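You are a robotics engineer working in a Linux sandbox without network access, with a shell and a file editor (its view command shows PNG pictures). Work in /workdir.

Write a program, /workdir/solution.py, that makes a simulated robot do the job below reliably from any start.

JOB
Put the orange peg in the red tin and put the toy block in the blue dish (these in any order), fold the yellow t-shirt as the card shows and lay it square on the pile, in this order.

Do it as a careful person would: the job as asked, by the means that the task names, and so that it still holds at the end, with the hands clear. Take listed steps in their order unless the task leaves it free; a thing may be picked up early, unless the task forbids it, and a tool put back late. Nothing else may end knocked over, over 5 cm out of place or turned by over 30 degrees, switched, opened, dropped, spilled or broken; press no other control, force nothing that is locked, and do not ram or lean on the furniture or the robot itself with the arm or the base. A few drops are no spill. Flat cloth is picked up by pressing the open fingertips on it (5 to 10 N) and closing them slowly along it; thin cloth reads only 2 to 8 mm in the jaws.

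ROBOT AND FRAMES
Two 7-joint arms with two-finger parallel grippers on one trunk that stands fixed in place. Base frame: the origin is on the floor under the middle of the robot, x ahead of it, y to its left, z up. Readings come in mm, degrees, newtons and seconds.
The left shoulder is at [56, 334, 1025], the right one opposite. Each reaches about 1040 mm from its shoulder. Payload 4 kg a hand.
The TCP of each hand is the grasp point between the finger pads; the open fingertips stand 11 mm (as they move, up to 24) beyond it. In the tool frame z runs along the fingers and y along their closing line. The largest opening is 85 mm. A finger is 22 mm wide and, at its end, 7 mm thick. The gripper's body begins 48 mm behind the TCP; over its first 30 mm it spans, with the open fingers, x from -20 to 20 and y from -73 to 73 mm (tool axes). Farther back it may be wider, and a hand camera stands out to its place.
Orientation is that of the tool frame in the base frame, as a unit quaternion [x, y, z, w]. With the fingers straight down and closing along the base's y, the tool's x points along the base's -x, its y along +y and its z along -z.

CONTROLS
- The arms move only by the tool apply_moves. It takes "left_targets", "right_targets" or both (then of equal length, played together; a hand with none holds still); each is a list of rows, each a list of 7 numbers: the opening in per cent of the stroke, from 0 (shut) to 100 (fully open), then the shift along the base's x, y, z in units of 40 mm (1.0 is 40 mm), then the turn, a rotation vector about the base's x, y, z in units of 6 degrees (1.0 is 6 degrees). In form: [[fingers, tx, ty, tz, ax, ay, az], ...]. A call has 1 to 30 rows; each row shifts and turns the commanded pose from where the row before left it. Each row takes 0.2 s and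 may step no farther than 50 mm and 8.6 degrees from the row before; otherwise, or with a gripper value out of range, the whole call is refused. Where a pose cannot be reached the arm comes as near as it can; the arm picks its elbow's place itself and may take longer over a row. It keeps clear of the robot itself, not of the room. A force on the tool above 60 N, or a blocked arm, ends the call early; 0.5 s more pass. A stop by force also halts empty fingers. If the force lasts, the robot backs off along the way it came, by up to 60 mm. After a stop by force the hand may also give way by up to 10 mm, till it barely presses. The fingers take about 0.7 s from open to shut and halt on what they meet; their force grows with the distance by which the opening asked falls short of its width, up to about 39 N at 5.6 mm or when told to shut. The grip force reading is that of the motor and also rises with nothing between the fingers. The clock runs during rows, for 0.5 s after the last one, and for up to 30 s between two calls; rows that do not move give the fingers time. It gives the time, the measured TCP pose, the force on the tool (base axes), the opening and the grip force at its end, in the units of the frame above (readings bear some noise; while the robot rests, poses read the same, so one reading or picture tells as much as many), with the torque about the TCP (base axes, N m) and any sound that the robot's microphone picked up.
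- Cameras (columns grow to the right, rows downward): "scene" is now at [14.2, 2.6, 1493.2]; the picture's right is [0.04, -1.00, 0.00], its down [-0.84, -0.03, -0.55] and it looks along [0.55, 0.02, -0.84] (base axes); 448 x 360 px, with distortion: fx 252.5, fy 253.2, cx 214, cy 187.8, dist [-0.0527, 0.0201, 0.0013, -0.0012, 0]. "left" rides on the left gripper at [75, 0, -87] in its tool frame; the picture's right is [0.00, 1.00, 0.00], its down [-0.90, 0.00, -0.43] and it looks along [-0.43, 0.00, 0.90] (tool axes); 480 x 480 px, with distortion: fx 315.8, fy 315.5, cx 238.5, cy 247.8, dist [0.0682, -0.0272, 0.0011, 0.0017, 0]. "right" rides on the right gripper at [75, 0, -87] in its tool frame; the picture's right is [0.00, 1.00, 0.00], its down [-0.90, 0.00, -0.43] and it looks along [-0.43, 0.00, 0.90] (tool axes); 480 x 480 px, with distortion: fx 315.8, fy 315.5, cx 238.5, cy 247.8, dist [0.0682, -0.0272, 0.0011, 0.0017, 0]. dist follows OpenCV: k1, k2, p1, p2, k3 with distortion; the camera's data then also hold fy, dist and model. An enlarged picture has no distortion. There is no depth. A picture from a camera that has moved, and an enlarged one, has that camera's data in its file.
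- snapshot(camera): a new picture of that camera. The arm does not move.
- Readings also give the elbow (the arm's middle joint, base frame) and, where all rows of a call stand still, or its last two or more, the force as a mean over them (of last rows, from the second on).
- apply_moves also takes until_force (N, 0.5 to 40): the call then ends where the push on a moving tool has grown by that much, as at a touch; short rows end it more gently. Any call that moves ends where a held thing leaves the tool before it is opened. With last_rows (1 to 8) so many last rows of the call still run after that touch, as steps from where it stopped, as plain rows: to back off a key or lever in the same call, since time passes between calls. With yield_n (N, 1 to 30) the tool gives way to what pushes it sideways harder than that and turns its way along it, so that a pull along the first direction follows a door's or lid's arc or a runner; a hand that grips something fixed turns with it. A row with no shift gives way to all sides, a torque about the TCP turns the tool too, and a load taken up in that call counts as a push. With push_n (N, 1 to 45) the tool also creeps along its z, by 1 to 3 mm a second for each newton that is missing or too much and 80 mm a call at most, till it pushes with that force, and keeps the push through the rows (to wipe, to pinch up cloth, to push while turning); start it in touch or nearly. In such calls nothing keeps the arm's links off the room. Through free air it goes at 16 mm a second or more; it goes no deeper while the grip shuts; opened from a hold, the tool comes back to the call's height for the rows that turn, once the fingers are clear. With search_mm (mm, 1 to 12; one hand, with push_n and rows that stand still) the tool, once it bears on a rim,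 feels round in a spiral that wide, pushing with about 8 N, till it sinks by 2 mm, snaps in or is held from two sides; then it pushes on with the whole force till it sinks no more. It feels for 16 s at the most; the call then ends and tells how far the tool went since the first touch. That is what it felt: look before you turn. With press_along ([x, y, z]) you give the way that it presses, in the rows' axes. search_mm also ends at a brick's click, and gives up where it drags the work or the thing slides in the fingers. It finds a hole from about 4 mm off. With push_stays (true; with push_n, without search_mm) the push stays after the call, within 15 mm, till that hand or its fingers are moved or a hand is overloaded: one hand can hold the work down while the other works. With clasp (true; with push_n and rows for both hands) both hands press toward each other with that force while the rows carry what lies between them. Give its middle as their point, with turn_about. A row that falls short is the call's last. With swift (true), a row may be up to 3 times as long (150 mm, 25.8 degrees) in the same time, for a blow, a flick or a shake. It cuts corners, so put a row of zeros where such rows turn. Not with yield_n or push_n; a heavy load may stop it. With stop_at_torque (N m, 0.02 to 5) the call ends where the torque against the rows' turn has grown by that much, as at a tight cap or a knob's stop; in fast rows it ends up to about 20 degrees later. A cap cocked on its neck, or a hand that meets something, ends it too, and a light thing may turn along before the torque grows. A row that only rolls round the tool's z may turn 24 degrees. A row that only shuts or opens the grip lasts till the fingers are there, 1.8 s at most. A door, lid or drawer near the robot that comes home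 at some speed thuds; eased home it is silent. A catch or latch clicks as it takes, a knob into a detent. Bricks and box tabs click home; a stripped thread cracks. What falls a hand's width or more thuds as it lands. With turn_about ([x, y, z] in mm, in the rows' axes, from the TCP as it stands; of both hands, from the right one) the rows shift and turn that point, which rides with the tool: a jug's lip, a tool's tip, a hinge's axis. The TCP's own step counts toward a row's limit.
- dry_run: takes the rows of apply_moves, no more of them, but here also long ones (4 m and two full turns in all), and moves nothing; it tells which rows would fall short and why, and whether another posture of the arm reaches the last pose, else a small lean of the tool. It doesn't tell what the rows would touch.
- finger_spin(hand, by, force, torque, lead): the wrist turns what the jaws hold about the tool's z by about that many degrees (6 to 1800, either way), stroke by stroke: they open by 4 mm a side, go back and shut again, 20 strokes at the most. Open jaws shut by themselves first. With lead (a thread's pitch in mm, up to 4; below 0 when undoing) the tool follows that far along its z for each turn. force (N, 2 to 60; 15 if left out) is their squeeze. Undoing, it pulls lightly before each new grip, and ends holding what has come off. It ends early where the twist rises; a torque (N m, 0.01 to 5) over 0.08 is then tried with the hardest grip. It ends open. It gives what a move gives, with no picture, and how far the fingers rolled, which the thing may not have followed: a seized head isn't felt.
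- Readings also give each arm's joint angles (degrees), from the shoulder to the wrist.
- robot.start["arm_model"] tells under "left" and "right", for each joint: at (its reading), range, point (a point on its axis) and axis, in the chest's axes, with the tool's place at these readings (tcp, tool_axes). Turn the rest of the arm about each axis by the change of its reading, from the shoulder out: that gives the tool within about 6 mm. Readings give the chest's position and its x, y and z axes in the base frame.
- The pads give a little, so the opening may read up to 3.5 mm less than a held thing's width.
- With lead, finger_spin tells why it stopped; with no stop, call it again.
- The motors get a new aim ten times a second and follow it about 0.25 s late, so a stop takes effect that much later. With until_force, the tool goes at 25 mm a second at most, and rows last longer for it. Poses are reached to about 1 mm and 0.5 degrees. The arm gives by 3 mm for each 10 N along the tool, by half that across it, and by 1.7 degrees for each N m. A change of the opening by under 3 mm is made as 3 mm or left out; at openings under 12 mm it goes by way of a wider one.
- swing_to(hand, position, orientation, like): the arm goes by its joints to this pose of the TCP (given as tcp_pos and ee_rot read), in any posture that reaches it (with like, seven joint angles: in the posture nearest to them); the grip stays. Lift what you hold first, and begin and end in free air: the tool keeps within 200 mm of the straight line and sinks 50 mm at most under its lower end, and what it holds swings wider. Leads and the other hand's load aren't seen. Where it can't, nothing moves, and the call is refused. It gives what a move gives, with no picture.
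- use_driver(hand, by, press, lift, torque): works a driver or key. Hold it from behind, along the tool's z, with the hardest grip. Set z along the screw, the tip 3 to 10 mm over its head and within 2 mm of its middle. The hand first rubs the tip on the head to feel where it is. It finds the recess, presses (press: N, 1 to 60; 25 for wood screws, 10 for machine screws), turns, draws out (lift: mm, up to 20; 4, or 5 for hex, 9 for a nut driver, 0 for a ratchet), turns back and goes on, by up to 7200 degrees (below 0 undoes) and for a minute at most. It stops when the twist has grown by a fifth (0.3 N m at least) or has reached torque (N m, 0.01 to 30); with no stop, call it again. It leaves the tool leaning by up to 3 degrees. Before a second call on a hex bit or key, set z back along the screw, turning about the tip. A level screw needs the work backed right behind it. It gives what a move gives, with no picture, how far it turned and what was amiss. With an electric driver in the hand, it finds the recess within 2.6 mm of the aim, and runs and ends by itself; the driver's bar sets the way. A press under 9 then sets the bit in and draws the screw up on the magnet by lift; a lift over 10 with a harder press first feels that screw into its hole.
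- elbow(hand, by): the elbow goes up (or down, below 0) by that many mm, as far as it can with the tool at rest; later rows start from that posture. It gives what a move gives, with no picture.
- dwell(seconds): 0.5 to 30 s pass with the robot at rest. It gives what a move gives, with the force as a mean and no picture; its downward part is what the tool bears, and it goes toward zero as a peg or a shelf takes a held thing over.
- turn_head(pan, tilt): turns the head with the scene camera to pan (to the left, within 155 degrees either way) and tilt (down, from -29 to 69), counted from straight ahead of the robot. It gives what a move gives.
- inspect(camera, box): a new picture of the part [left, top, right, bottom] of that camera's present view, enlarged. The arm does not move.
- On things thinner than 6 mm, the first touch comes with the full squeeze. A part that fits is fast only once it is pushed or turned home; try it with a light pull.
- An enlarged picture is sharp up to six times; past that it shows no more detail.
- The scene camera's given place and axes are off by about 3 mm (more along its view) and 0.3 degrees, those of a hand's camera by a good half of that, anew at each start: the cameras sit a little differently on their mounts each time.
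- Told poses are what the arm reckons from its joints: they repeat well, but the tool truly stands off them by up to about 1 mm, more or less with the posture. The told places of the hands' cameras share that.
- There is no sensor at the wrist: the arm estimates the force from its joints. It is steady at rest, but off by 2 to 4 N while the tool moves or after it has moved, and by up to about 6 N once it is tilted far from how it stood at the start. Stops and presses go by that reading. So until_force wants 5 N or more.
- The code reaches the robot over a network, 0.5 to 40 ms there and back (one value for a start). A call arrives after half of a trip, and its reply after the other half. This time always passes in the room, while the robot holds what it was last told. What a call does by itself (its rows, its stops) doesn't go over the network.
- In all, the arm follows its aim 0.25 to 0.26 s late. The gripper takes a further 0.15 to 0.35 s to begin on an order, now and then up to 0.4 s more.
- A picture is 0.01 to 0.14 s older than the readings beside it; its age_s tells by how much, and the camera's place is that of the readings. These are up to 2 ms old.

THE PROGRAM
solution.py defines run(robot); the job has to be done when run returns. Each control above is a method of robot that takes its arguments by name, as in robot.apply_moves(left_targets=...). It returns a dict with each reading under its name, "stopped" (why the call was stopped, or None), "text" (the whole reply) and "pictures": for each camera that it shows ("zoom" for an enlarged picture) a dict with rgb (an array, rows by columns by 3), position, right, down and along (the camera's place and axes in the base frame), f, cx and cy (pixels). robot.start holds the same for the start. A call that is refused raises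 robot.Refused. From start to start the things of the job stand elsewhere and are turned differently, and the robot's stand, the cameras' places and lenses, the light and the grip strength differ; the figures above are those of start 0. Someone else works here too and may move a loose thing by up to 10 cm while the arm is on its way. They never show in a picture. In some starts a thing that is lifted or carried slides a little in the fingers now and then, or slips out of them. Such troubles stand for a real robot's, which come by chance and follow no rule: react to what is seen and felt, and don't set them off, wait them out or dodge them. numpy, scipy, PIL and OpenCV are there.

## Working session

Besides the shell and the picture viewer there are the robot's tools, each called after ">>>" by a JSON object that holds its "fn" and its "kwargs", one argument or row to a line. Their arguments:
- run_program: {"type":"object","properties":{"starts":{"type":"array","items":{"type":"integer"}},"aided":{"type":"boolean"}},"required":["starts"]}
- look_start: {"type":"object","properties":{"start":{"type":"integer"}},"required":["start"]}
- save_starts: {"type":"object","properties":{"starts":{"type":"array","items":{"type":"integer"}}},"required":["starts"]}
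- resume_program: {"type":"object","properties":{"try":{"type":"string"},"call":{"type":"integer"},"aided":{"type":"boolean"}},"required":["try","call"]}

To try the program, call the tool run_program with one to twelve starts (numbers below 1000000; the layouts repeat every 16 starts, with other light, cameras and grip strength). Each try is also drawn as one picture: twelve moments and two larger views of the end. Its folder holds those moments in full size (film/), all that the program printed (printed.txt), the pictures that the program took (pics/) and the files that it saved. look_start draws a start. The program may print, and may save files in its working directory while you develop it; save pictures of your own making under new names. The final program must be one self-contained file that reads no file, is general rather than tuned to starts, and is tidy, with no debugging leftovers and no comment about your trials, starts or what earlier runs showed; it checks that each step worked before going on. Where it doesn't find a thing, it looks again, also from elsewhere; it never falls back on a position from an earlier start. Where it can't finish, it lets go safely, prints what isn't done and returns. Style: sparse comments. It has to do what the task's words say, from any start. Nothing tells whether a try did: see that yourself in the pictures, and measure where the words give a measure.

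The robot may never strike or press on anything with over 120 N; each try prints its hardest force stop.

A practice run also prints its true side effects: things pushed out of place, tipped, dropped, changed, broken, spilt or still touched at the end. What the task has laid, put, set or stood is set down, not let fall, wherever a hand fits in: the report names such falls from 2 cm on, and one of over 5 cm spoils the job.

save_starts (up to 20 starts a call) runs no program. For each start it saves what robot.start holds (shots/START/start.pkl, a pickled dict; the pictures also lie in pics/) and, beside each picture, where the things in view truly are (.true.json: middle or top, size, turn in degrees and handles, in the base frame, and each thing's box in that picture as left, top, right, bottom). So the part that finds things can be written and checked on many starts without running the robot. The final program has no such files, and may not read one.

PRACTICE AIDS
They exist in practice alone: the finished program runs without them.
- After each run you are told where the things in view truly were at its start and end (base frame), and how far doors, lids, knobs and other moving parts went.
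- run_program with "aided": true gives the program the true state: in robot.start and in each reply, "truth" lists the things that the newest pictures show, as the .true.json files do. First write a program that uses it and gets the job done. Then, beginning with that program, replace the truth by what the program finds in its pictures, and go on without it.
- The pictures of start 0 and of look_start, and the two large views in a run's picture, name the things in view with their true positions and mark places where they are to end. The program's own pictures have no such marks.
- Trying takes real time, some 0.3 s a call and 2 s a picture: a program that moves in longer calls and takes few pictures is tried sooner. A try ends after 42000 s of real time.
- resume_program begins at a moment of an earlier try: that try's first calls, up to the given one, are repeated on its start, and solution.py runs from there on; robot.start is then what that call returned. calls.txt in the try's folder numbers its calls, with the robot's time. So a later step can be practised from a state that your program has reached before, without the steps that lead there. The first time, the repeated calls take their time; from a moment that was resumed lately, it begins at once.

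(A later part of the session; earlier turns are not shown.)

View /tmp/a.png

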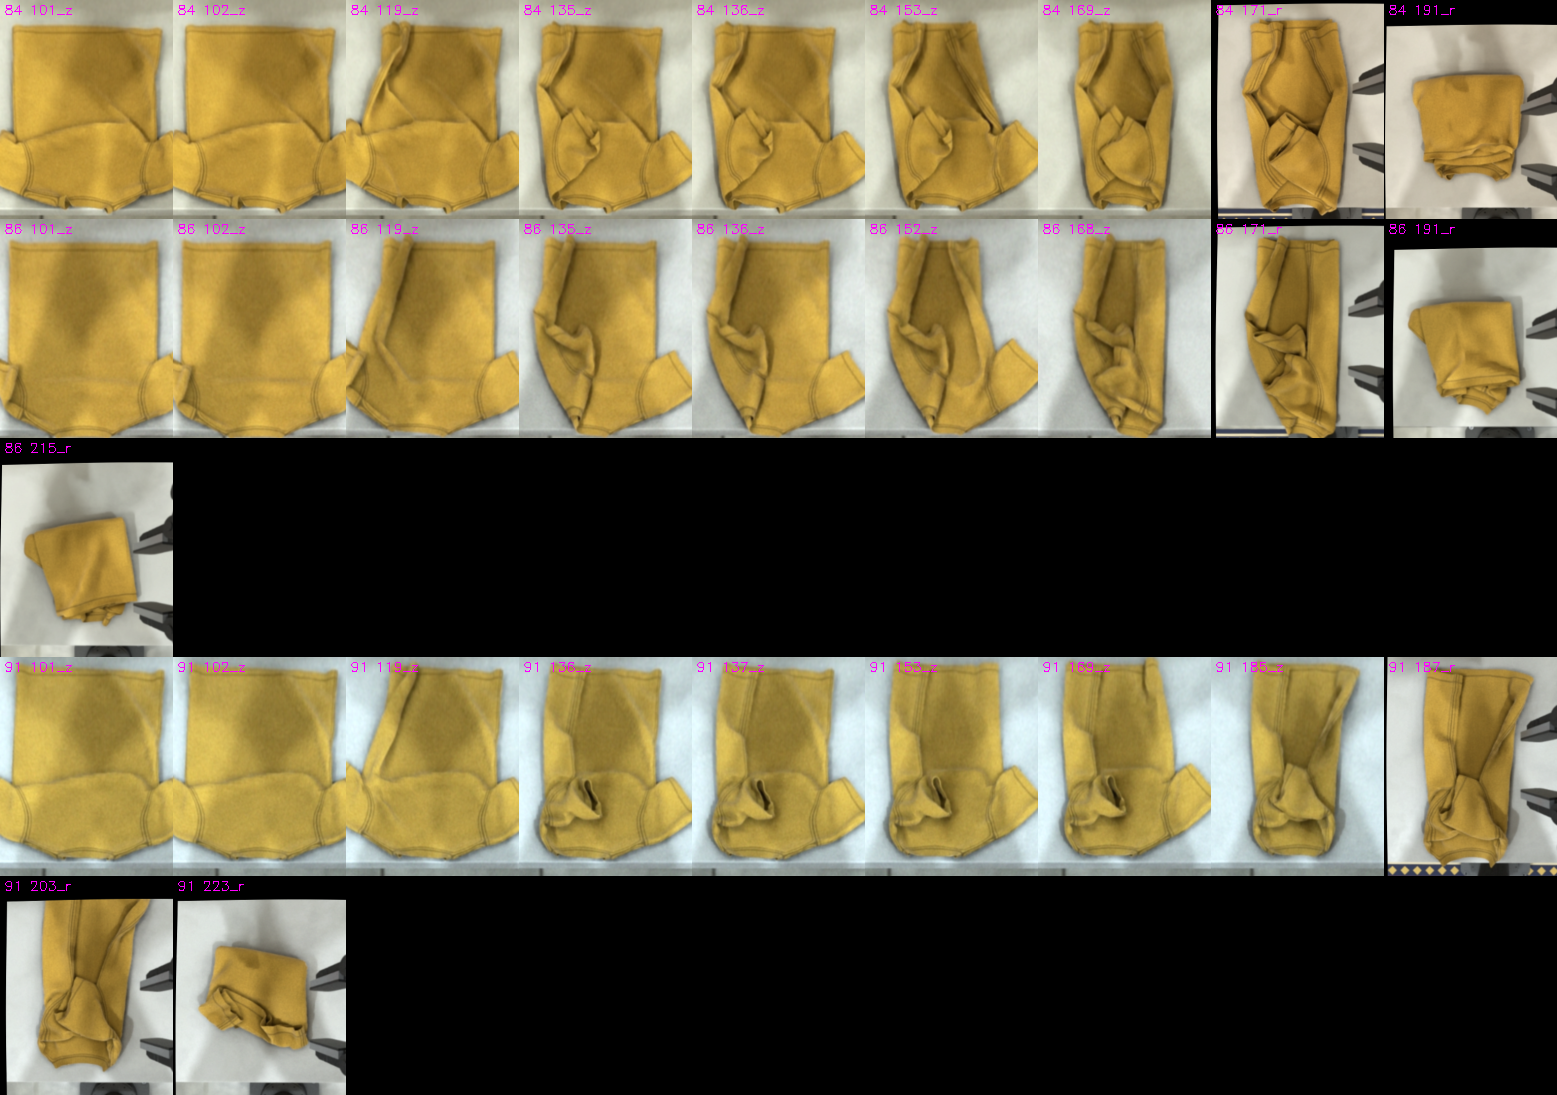

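```bash
cd /workdir && wc -l parts/*.py && cat parts/d.py
```

```text
  211 parts/a.py
  238 parts/b.py
  172 parts/c.py
  463 parts/d.py
   22 parts/dev.py
   85 parts/e.py
 1191 total

# Handling cloth

@dataclass
class Pinch:
    """A hold on the cloth's edge: the jaws close along `out`, which points off the cloth."""
    edge: np.ndarray
    out: np.ndarray
    facing: np.ndarray
    lean: float
    depth: float
    tilt: float = 0.0
    thickness: float = 3.0

    def rot(self):
        return attitude(self.facing, self.lean, self.tilt, -self.out)

    def spot(self):
        """The place that the fingers hold."""
        return level(self.edge - self.depth * self.out, TABLE + 1)

    def nib(self):
        """From the middle of the fingertips to their lowest part."""
        return self.rot().apply([-11 * min(1, self.lean / 20), 0, 0])

    def pose(self, spot):
        return spot - self.nib(), self.rot()

    def reaching(self, hand, *spots):
        """The same hold, leaning as far as the arm needs to get to these spots."""
        return replace(self, lean=max(least_lean(hand, spot + 8 * self.facing, self.facing, self.lean, self.tilt,
                                                 -self.out) for spot in spots))

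    def mirrored(self, line, normal, **changes):
        """The same hold once the cloth is folded along a line."""
        def mirror(v):
            return v - 2 * (v @ normal) * normal
        return replace(self, edge=line + mirror(self.edge - line), out=mirror(self.out), facing=mirror(self.facing),
                       **changes)


def sideways(out, toward):
    return across(out) * np.sign(across(out) @ toward)


def press(rig, hands, newtons):
    """The push to ask for, allowing for what the force reads in free air."""
    return {"push_n": newtons + float(np.clip(np.mean([rig.force(hand)[2] for hand in hands]), -1, 3)),
            "press_along": [0, 0, -1]}


def pinch(rig, pinches, aim, newtons):
    """Press the open fingers on the cloth and shut them; False if its edge is not where it was."""
    gaps = {hand: p.depth + 9 for hand, p in pinches.items()}

    def above(hand, height):
        p = pinches[hand]
        return p.pose(p.spot() + p.out * gaps[hand] / 2 + Z * (p.thickness + height))

    rig.jaws(gaps)
    rig.travel({hand: above(hand, 40) for hand in pinches}, TABLE + 50)
    if aim:
        plans = [(p, Plan(rig.snapshot(hand), p.edge, 90, TABLE + p.thickness)) for hand, p in pinches.items()]
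        offsets = [edge_offset(plan, plan.shirt(), p.edge + 8 * p.facing, p.out) for p, plan in plans]
        note(rig, f"offset {offsets}")
        if None in offsets or max(np.abs(offsets)) > 22:
            return False
        error = np.linalg.pinv([p.out for p in pinches.values()]) @ offsets
        for p in pinches.values():
            p.edge = p.edge + error
    rig.go({hand: [above(hand, 18), above(hand, 2)] for hand in pinches}, 16)
    push = press(rig, pinches, newtons)
    rig.jaws(gaps, 4, **push)
    note(rig, "down")
    # The inner finger stays where it is, so that the shirt isn't dragged.
    rig.send({hand: [(gaps[hand] * k / 5, -p.out * gaps[hand] / 10, STILL) for k in range(4, -1, -1)]
              + [(0, STILL, STILL)] * 2 for hand, p in pinches.items()}, **push)
    note(rig, "shut")
    rig.shift({hand: Z * 10 for hand in pinches})
    return True


def take(rig, pinches, aim=True, newtons=7):
    """Pinch the cloth's edge with each hand, and again with one that comes up empty."""
    rig.travel({hand: p.pose(p.spot() + Z * 90 - 40 * level(p.rot().apply(Z))) for hand, p in pinches.items()},
               TABLE + 100)
    empty = pinches
    for _ in range(4):
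        if not pinch(rig, empty, aim, newtons):
            break
        empty = {hand: p for hand, p in pinches.items() if not rig.holds(hand)}
        if not empty:
            return True
        note(rig, "MISS")
        for p in empty.values():
            p.depth += 4
    note(rig, "NOT TAKEN")
    let_go(rig, {hand: p.out for hand, p in pinches.items()}, 20)
    return False


def carry(rig, poses, step=25.0):
    """Follow a list of hand -> pose, past any that is out of reach; False if the cloth got away."""
    hands = list(poses[0])

    def miss(pose):
        return max(np.linalg.norm(rig.tip(hand) - pose[hand][0]) for hand in hands)

    rest = poses
    while rest and not rig.move({hand: [pose[hand] for pose in rest] for hand in hands}, step):
        if rig.now["stopped"] or not rig.holds(*hands):
            break
        rest = rest[np.argmin([miss(pose) for pose in rest]) + 1:]
    if rig.holds(*hands) and miss(poses[-1]) > 25:
        raise Trouble("an arm could not carry the cloth")
    return rig.holds(*hands)


def let_go(rig, ways, sweep, slack=11):
    """Open a little and brush the cloth's edge flat, each hand along its way."""
    rig.jaws({hand: min(rig.width(hand) + slack, 85) for hand in ways})
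    rig.move({hand: [(rig.tip(hand) + way * sweep, None),
                     (within_reach(hand, rig.tip(hand) + way * (sweep + 8) + Z * 50, rig.rot(hand)), None)]
              for hand, way in ways.items()}, 18)
    rig.shake(*ways)


def arch(rig, pinches, ends, height, bow=0.9):
    """Poses that carry the pinched edges over a fold, to where `ends` have them."""
    poses = [{} for _ in range(9)]
    for hand, p in pinches.items():
        q, rot = ends[hand], rig.rot(hand)
        start = level(rig.tip(hand) + p.nib(), TABLE)
        way, spin = q.spot() - start, (q.rot() * rot.inv()).as_rotvec()
        for pose, k in zip(poses, np.linspace(0.2, 1, 9)):
            rise = bow * np.linalg.norm(way) / 2 * np.sin(np.pi * k) + k * height
            tip = start + way * (1 - np.cos(np.pi * k)) / 2 + Z * rise - p.nib() - k * (q.nib() - p.nib())
            now = Rotation.from_rotvec(spin * k) * rot
            pose[hand] = within_reach(hand, tip, now), now
    return poses


# The t-shirt

FOLD_BULGE = 5
HEM_TO_COLLAR_TIPS = 36


def scene_plan(rig, middle):
    rig.park()
    return Plan(rig.survey(middle, 270), middle, 330)


def plan_from_above(rig, middle, z, height):
    rig.park("left")
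    return Plan(look_down(rig, "right", middle, 100, height, Y), middle, 280, z)


def outline_from_above(rig, middle, z):
    """The box round the shirt, and its points."""
    for height in (310, 400):
        plan = plan_from_above(rig, middle, z, height)
        cloth = plan.points(plan.shirt())
        if len(cloth) > 10000:
            return box_round(cloth).along(X), cloth
    raise Trouble("the t-shirt was lost from sight")


def spread_shirt(rig, middle):
    """The pose of the shirt, which has to lie open."""
    for _ in range(2):
        shirt = fit_shirt(scene_plan(rig, middle))
        note(rig, f"shirt {shirt}")
        if shirt and shirt.match > 0.82:
            return shirt
        middle = outline_from_above(rig, middle, CLOTH)[0].middle
    raise Trouble("the t-shirt does not lie open")


def turn_face_down(rig, shirt, lane, edge):
    """Hang the shirt by its sleeves and lay it back toward the robot, the collar just over the table's edge."""
    pinches = {}
    for hand, side in SIDE.items():
        inward = unit(shirt.at(SHOULDER, side) - shirt.at(CUFF_TOP, side))
        p = Pinch(shirt.at(SHOULDER, side) - 35 * inward, sideways(inward, shirt.axis), inward, 20, depth=34, tilt=3)
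        pinches[hand] = p.reaching(hand, p.spot() + 20 * p.out + Z * 40)
    if not take(rig, pinches):
        return
    spots = [rig.tip(hand) + p.nib() for hand, p in pinches.items()]
    half = np.linalg.norm(spots[0] - spots[1]) / 2
    drop = np.mean([(spot - p.edge) @ shirt.axis for spot, p in zip(spots, pinches.values())]) + SHOULDER[0] - 16
    near = edge - 30 + COLLAR[0] - drop
    far = near + drop + 55

    def both(x, height, lean=26, tilt=0, wider=5, swing=0):
        while True:
            rots = {hand: attitude(heading(-side * (90 + swing)), lean, tilt) for hand, side in SIDE.items()}
            poses = {hand: ([x, lane + SIDE[hand] * (half + wider), TABLE + height] + rot.apply([10, 0, 0]), rot)
                     for hand, rot in rots.items()}
            if tilt > 60 or max(stretch(hand, *poses[hand]) for hand in SIDE) < REACH:
                return poses
            tilt += 1

    if carry(rig, [{hand: (rig.tip(hand) - 15 * X + 55 * Z, None) for hand in SIDE}, both(min(far - 105, 680), 235),
                   both(far - 40, drop + 30), both(far, drop + 30)], 35):
        rig.now = rig.robot.dwell(seconds=1.5)
        # Dragging the hem spreads its corners; the last swing of the jaws tips the collar toward the robot.
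        carry(rig, [both(far - 10, drop), both(far - 70, drop - 25), both(far - 130, drop - 60),
                    both(far - 205, drop - 130, 20), both(near + 65, 66, 14, 0, 9), both(near + 15, 18, 8, 5, 9),
                    both(near + 5, 9, 8, 10, 9, 5), both(near + 2, 8, 8, 18, 9, 24)], 49)
    note(rig, "low")
    if not rig.holds(*SIDE):
        set_everything_down(rig)
        return
    let_go(rig, {hand: heading(180 - side * 45) for hand, side in SIDE.items()}, 40, 14)
    rig.shift({hand: 60 * X + 60 * Z for hand in SIDE})


def brush_collar(rig, shirt):
    """A short sweep just over the shirt's back, to turn out a collar that has fallen on to it."""
    paths = {}
    for hand, side in SIDE.items():
        rot = attitude(-shirt.out(side), 36)
        line = level(shirt.hem, TABLE) + 48 * shirt.out(side) + rot.apply([11, 0, 0])
        paths[hand] = [(line + along * shirt.axis + height * Z, rot)
                       for along, height in ((215, 30), (220, 7), (272, 7), (295, 25), (330, 45))]
    rig.jaws({hand: 3 for hand in SIDE})
    rig.travel({hand: path[0] for hand, path in paths.items()})
    rig.go(paths, 12)
    rig.shake(*SIDE)


def beside(plan, shirt, side):
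    """The cloth's points in the shirt's own measures: from the hem, and out to one side."""
    return (plan.points(plan.shirt()) - shirt.hem) @ np.stack([shirt.axis, shirt.out(side)], 1)


def cuff_pinch(shirt, side, sleeve):
    """A pinch near the tip of a sleeve that lies beside the shirt."""
    tip, low = (sleeve[np.argmax(sleeve @ way)] for way in ((0.28, 0.96), (-0.5, 0.87)))
    way = unit(CUFF_LOW - CUFF_TOP + 2 * (low - tip))
    edge = tip + way * (21 if sleeve[:, 1].max() > CUFF_TOP[1] - 25 else 12)
    axes = np.stack([shirt.axis, shirt.out(side)])
    return Pinch(shirt.hem + edge @ axes, sideways(way @ axes, axes[1]), way @ axes, 0, depth=21)


def fold_side(rig, shirt, side, half):
    """Fold one side in, first near the hem and then by the cuff."""
    hand, out, middle = "left" if side > 0 else "right", shirt.out(side), shirt.at((200, 0))
    line, error, flat = shirt.hem + half * out, np.zeros(3), None
    for _ in range(6):
        own = beside(scene_plan(rig, middle), shirt, side)
        sleeve, seam = own[own[:, 0] > 170], own[np.abs(own[:, 0] - 45) < 8, 1]
        if not (len(sleeve) and len(seam)):
            raise Trouble("the t-shirt no longer lies open")
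        flat = flat or cuff_pinch(shirt, side, sleeve)
        note(rig, f"side {seam.max():.0f} {sleeve[:, 1].max():.0f}")
        if seam.max() > half + 30:
            seen = shirt.hem + 45 * shirt.axis + seam.max() * out
            p = Pinch(seen, out, sideways(out, X), 0, depth=27)
            q = p.mirrored(line, out, tilt=10)
            p.lean = max(p.reaching(hand, p.spot() + Z * 40).lean,
                         q.reaching(hand, q.spot() + 15 * q.out + Z * 20).lean)
            if take(rig, {hand: p}):
                error = p.edge - seen
                q = p.mirrored(line + error - 5 * out, out, tilt=10)
                carry(rig, arch(rig, {hand: p}, {hand: q}, 10))
                let_go(rig, {hand: q.out}, 12, slack=22)
        elif sleeve[:, 1].max() > half + 40:
            p = cuff_pinch(shirt, side, sleeve)
            p.edge = p.edge + error
            if take(rig, {hand: p}):
                q = replace(flat, edge=flat.edge + error).mirrored(line + error + 2 * out, out, depth=p.depth)
                carry(rig, arch(rig, {hand: p}, {hand: q}, 10 if side > 0 else 15))
                let_go(rig, {hand: q.out}, 10, slack=22)
        else:
            return
    raise Trouble("a side of the t-shirt could not be folded in")


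def end_pinches(box, cloth, end, band, apart, slant, **style):
    """Two pinches on one end (1 far, -1 near) of the folded shirt."""
    pinches = {}
    for hand, side in SIDE.items():
        way, aside = box.axis * end, across(box.axis) * side
        own = (cloth - box.middle) @ np.stack([way, aside], 1)
        ends = np.concatenate([half[half[:, 0] > half[:, 0].max() - band, 1]
                               for half in (own[own[:, 1] > 0], own[own[:, 1] < 0])])
        v = (ends.min() + ends.max()) / 2 + min(apart, box.width - 45) / 2
        u = own[np.abs(own[:, 1] - v + 6) < 12, 0].max(initial=0)
        out = way * np.cos(np.radians(slant)) + aside * np.sin(np.radians(slant))
        p = Pinch(box.middle + u * way + v * aside, out, sideways(out, -aside), **style)
        p.edge = p.edge + p.depth * (out @ aside) * aside
        pinches[hand] = p
    return pinches


def collar_end(rig, near, axis):
    """How far along axis the cloth begins, as the hands see it just above the collar."""
    ends = []
    for hand in SIDE:
        plan = Plan(rig.snapshot(hand), near, 90)
        along = plan.points(morph(plan.mask("shirt"), cv2.MORPH_OPEN, 2)) @ axis
        if len(along) > 1000:
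            ends.append(np.sort(along)[15])
    return np.mean(ends) if ends else near @ axis


def fold_hem(rig, box, cloth, edge):
    """Draw the collar on to the table and bring the hem up to it."""
    spine = level(np.linalg.eigh(np.cov(cloth[:, :2].T))[1][:, 1])
    box = replace(box, axis=spine * np.sign(spine[0]))
    for slant in range(8, 40, 2):
        pinches = end_pinches(box, cloth, 1, band=50, apart=130, slant=slant, lean=38, depth=26, tilt=3, thickness=6)
        if all(stretch(hand, *p.pose(p.spot() + p.out * 18 + Z * 45)) < REACH for hand, p in pinches.items()):
            break
    if not take(rig, pinches, aim=False):
        return
    hem = np.mean([p.edge for p in pinches.values()], 0)
    collar = hem - box.axis * (COLLAR[0] - 7)
    draw = box.axis * max(0, edge + 42 - collar[0])
    ends = {}
    for hand, p in pinches.items():
        ends[hand] = q = p.mirrored((hem + collar + HEM_TO_COLLAR_TIPS * box.axis) / 2, box.axis, tilt=10)
        q.edge = q.edge + draw + across(box.axis) * SIDE[hand]
    drawn = {hand: (rig.tip(hand) + draw + Z * 10, turn(-Y, draw[0] / 4) * rig.rot(hand)) for hand in SIDE}
    if carry(rig, [drawn], 15) and carry(rig, arch(rig, pinches, ends, 34, 0.98)):
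        rest = np.clip((collar + draw) @ box.axis - collar_end(rig, collar + draw, box.axis), -20, 20)
        rig.shift({hand: -rest * box.axis - Z * 14 for hand in SIDE}, 10)
        note(rig, f"over {rest:.0f}")
    let_go(rig, {hand: q.out for hand, q in ends.items()}, 22)


def layer_dropped(rig, axis):
    """True if cloth droops on the near side of the raised hands."""
    middle = (rig.tip("left") + rig.tip("right")) / 2
    plan = Plan(rig.survey(middle - 50 * axis, 130), middle, 130, middle[2])
    cloth = plan.points(morph(plan.mask("shirt"), cv2.MORPH_OPEN, 2))
    note(rig, f"behind {np.count_nonzero((middle - cloth) @ axis > 35)}")
    return np.count_nonzero((middle - cloth) @ axis > 35) > 700


def fold_overhang(rig, pile):
    """How far the shirt's fold stands out over the pile's near edge."""
    near = pile.middle - pile.axis * pile.length / 2
    plan = Plan(rig.survey(near, 120), near, 120, near[2] + 3)
    return edge_offset(plan, plan.shirt(), near, -pile.axis, 70, 55) or 0


def drape(rig, pile, poses, radius):
    """Lay the hanging shirt over the pile's near edge, draw it on and brush its collar end forward."""
    # It is laid short at first, because cloth can be drawn on but not pushed back.
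    carry(rig, [poses(radius * np.sin(a) - 25 * np.cos(a), radius * np.cos(a) + 12 * np.sin(a), 30 * np.sin(a))
                for a in np.linspace(0, np.pi / 2, 9)])
    forward = radius
    for _ in range(6):
        over = fold_overhang(rig, pile)
        note(rig, f"laid {over}")
        if over <= 0:
            break
        forward = min(forward + max(over + 2, 6), radius + 55)
        carry(rig, [poses(forward, 12, 30)], 8)
    carry(rig, [poses(forward, 12, 10)])
    rig.jaws({hand: 3 * rig.width(hand) + 10 for hand in SIDE})
    for _ in range(5):
        forward += 11
        rig.move({hand: [pose] for hand, pose in poses(forward, 12, 10).items()})
        if fold_overhang(rig, pile) < -10:
            break
    rig.move({hand: [pose] for hand, pose in poses(forward + 10, 62, 0).items()}, 18)
    rig.shake(*SIDE)


def turn_on_to_pile(rig, box, cloth, pile, edge, tilt):
    """Hang the folded shirt by its shoulders and lay it on the pile, away from the robot; False if it stayed."""
    # The longer the folded shirt, the farther back its hem lies, and the pinch has to take that too.
    depth = np.clip(box.length - 147, 54, 70)
    pinches = end_pinches(box, cloth, -1, band=5, apart=92, slant=3, lean=36, depth=depth, tilt=tilt, thickness=8)
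    for p in pinches.values():
        overhang = max(0, edge + 18 - p.edge[0])
        p.edge, p.depth = p.edge - overhang * p.out, max(30, p.depth - overhang)
    if not take(rig, pinches, aim=False, newtons=8):
        return False
    grips = {hand: rig.tip(hand) + p.nib() - box.middle for hand, p in pinches.items()}
    drop = box.length / 2 - np.mean([grip @ box.axis for grip in grips.values()])
    fold, top = box.middle + box.axis * box.length / 2, pile.middle[2]
    near = pile.middle - pile.axis * pile.length / 2

    def both(base, axis, forward, z, k, trail=0):
        """The hands `forward` of the fold's place `base`, k of the way through their turn, the fingers trailing."""
        poses = {}
        for hand, p in pinches.items():
            facing = heading(bearing(axis) - SIDE[hand] * (93 - 11 * k))
            aside = grips[hand] @ across(box.axis) + SIDE[hand] * 3 * k
            spot = level(base + forward * axis + aside * across(axis), z)
            q = replace(p, facing=facing, out=sideways(facing, -axis), tilt=p.tilt * max(0, 1 - 1.5 * k) - trail)
            q = q.reaching(hand, spot + Z * 8)
            if q.lean > 46 and trail > 0:
                return both(base, axis, forward, z, k, trail - 2)
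            poses[hand] = q.pose(spot)
        return poses

    def raised(degrees):
        a = np.radians(degrees)
        return both(fold, box.axis, -drop * np.cos(a), TABLE + 5 + 0.95 * drop * np.sin(a), degrees / 180)

    def on_pile(forward, height, trail):
        return both(near, pile.axis, forward, top + height, 1, trail)

    if not carry(rig, [raised(15), raised(30)]) or layer_dropped(rig, box.axis):
        back = [raised(15), both(fold, box.axis, 8 - drop, TABLE + 14, 0)]
        rig.go({hand: [pose[hand] for pose in back] for hand in SIDE}, 20)
        let_go(rig, {hand: p.out for hand, p in pinches.items()}, 30)
        note(rig, "PUT BACK")
        return False
    carry(rig, [raised(50), raised(75), both(fold, box.axis, -30, top + drop + 25, 0.7), on_pile(-25, drop + 25, 0)])
    note(rig, "hang"); rig.survey(pile.middle + Z * 100, 200)
    if not rig.holds(*SIDE):
        raise Trouble("the folded t-shirt slipped from the fingers")
    drape(rig, pile, on_pile, drop - 34)
    return True


def smooth(rig, pile, forward):
    """Stroke the top layer outward and forward with a light touch."""
    paths = {}
    for hand, side in SIDE.items():
        facing = heading(bearing(pile.axis) - side * 85)
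        spot = pile.middle + 15 * pile.axis + side * 52 * across(pile.axis)
        p = Pinch(spot, sideways(facing, pile.axis), facing, 36, 0).reaching(hand, spot + 25 * pile.axis + Z * 50)
        paths[hand] = [p.pose(spot + Z * 50), p.pose(spot + Z * 19)]
    gaps = {hand: 30 for hand in SIDE}
    rig.jaws(gaps)
    rig.travel({hand: path[0] for hand, path in paths.items()})
    rig.go(paths, 20)
    push = press(rig, SIDE, 3)
    rig.jaws(gaps, 6, **push)
    note(rig, "stroke")
    rig.shift({hand: forward * pile.axis + side * 16 * across(pile.axis) for hand, side in SIDE.items()}, 5, **push)
    rig.shift({hand: Z * 40 for hand in SIDE})


def overhangs(rig, pile):
    """How far the shirt on the pile stands out over its near and right, and its far and left edges."""
    rig.park()
    note(rig, f"look {fold_overhang(rig, pile)}"); rig.survey(pile.middle, 140)
    plan = plan_from_above(rig, pile.middle, pile.middle[2] + 10, 380)
    cloth, red = plan.points(plan.shirt()), plan.points(plan.mask("red"))
    if len(cloth) < 10000 or np.count_nonzero(pile.distance(red) == 0) < 800:
        raise Trouble("the t-shirt does not lie front up on the pile")
    own = (cloth - pile.middle) @ np.stack([pile.axis, across(pile.axis)], 1)
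    return np.array([-own.min(0), own.max(0)]) - (pile.length / 2, pile.width / 2)


def finish_on_pile(rig, pile):
    """Smooth the shirt, the more forward the farther back it lies, and check its size and edges."""
    near, far = overhangs(rig, pile)[:, 0]
    smooth(rig, pile, np.clip(8 + (near - far) / 2, 0, 22))
    over = overhangs(rig, pile)
    off = np.abs([*over, over.sum(0)]).max()
    note(rig, f"end {off:.0f}")
    if off > 25:
        raise Trouble(f"the t-shirt lies on the pile, but its size or an edge is {off:.0f} mm off")
```

```bash
cd /workdir && cat parts/e.py parts/dev.py; cat dev/mk.sh
```

```text
def fold_shirt(rig):
    pile = measure_pile(rig)
    tin = search_for(rig, TIN, 1)
    shirt = spread_shirt(rig, np.array([630, 40, TABLE]))
    edge = table_edge(rig.survey(shirt.hem, 250), shirt.hem)
    lane = max(pile.corners()[:, 1].max() + CUFF_TOP[1] + 28, min(0, tin.corners()[:, 1].min() - CUFF_TOP[1] - 15))
    note(rig, f"edge {edge} lane {lane}")
    middle = np.array([edge + 190, lane, TABLE])
    for _ in range(3):
        if shirt.face_up:
            turn_face_down(rig, shirt, lane, edge)
            shirt = spread_shirt(rig, middle)
    if shirt.face_up:
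        raise Trouble("the t-shirt could not be turned face down")
    if shirt.collar_fallen():
        note(rig, "BRUSH AGAIN")
        brush_collar(rig, shirt)
        shirt = spread_shirt(rig, middle)
    if shirt.collar_fallen():
        raise Trouble("the collar could not be laid flat")

    for side in SIDE.values():
        fold_side(rig, shirt, side, pile.width / 2 - FOLD_BULGE)

    box, cloth = outline_from_above(rig, shirt.at((200, 0)), TABLE + 6)
    note(rig, f"strip {box}")
    for _ in range(3):
        if box.length > 260:
            fold_hem(rig, box, cloth, edge)
            box, cloth = outline_from_above(rig, middle - 60 * X, TABLE + 8)
            note(rig, f"bundle {box}")
    if box.length > 260:
        raise Trouble("the hem could not be brought up to the collar")

    pile = measure_pile(rig)
    note(rig, f"pile {pile}")
    for tilt in (15, 20, 24):
        if turn_on_to_pile(rig, box, cloth, pile, edge, tilt):
            finish_on_pile(rig, pile)
            return
        box, cloth = outline_from_above(rig, box.middle, TABLE + 8)
    raise Trouble("the folded t-shirt could not be lifted")


# The job

def set_everything_down(rig):
    """Lower whatever the hands hold until it rests, and open them."""
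    full = [hand for hand in SIDE if rig.holds(hand)]
    if full:
        rig.shift({hand: X * max(0, NEAREST + 80 - rig.tip(hand)[0]) for hand in full})
        rig.move({hand: [(level(rig.tip(hand), TABLE + 8), None)] for hand in full}, 10, until_force=8)
        rig.jaws({hand: min(rig.width(hand) + 20, 85) for hand in full}, 3)
        rig.shift({hand: Z * 80 for hand in full})
        rig.shake(*full)


def get_ready(rig):
    rig.now = rig.robot.turn_head(pan=0, tilt=50)
    rig.scene = rig.snapshot("scene")
    for hand in SIDE:
        rig.unwind(hand)


def attempt(rig, name, step, *arguments):
    """Do a step; if it fails, say so and let go."""
    try:
        step(rig, *arguments)
    except (Trouble, rig.robot.Refused) as trouble:
        note(rig, f"TROUBLE {name}: {trouble}")
        print(f"Not done: {name} ({trouble}).")
        with suppress(Trouble, rig.robot.Refused):
            set_everything_down(rig)


def run(robot):
    rig = Rig(robot)
    setup(robot)
    attempt(rig, "bringing the arms to rest", get_ready)
    attempt(rig, "putting the peg in the tin", stow, PEG, TIN, 1)
    attempt(rig, "putting the block in the dish", stow, BLOCK, DISH, -1)
    attempt(rig, "folding the t-shirt on to the pile", fold_shirt)
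    attempt(rig, "taking the hands clear", Rig.park)

import time
np.set_printoptions(precision=2, suppress=True)
T0 = time.time()
def setup(robot):
    k = PICK(robot) % len(VARIANTS)
    globals().update(VARIANTS[k]); open("log.txt", "a").write(f"variant {k} \n")
def PICK(robot):
    return int(round(robot.start["pictures"]["left"]["f"] * 10 + robot.start["pictures"]["scene"]["f"] * 10))
def note(rig, tag):
    n = rig.now; i = lambda v: [int(round(x)) for x in v]
    open("log.txt", "a").write(" ".join([f"{tag} t={n['t']} rt={time.time()-T0:.0f}", "STOP " + str(n["stopped"])[:100] if n["stopped"] else ""]
        + [f"| {h[0]} {i(rig.tip(h))} F{i(rig.force(h))} w{rig.width(h)}" for h in SIDE if np.linalg.norm(rig.tip(h)-rest_pose(h)[0])>15]) + "\n")
def peek(rig, *cams):
    for c in cams: rig.snapshot(c)
_send = Rig.send
def _logged(self, rows, **o):
    ok = _send(self, rows, **o)
    if (not ok and "until_force" not in o) or "heard" in self.now["text"] or "sound" in self.now["text"]:
        note(self, "!! " + " / ".join(l[:160] for l in self.now["text"].splitlines() if any(w in l for w in ("short", "sound", "heard", "slid", "reach"))) + " q" + str([[int(a) for a in self.now[h+"_joint angles"]] for h in rows]))
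    return ok
Rig.send = _logged
#!/bin/bash
# usage: mk.sh '[dict(..), dict(..)]' (development build) | mk.sh final
cd /workdir
if [ "$1" = final ]; then cat parts/{a,b,c,d,e}.py | grep -vE '^\s*(note\(|setup\()' > solution.py
else cat parts/{a,b,c,d,e,dev}.py > solution.py; echo "VARIANTS = ${1:-[{\}]}" >> solution.py; fi
python3 -c "import ast;ast.parse(open('solution.py').read())"; wc -l solution.py
```

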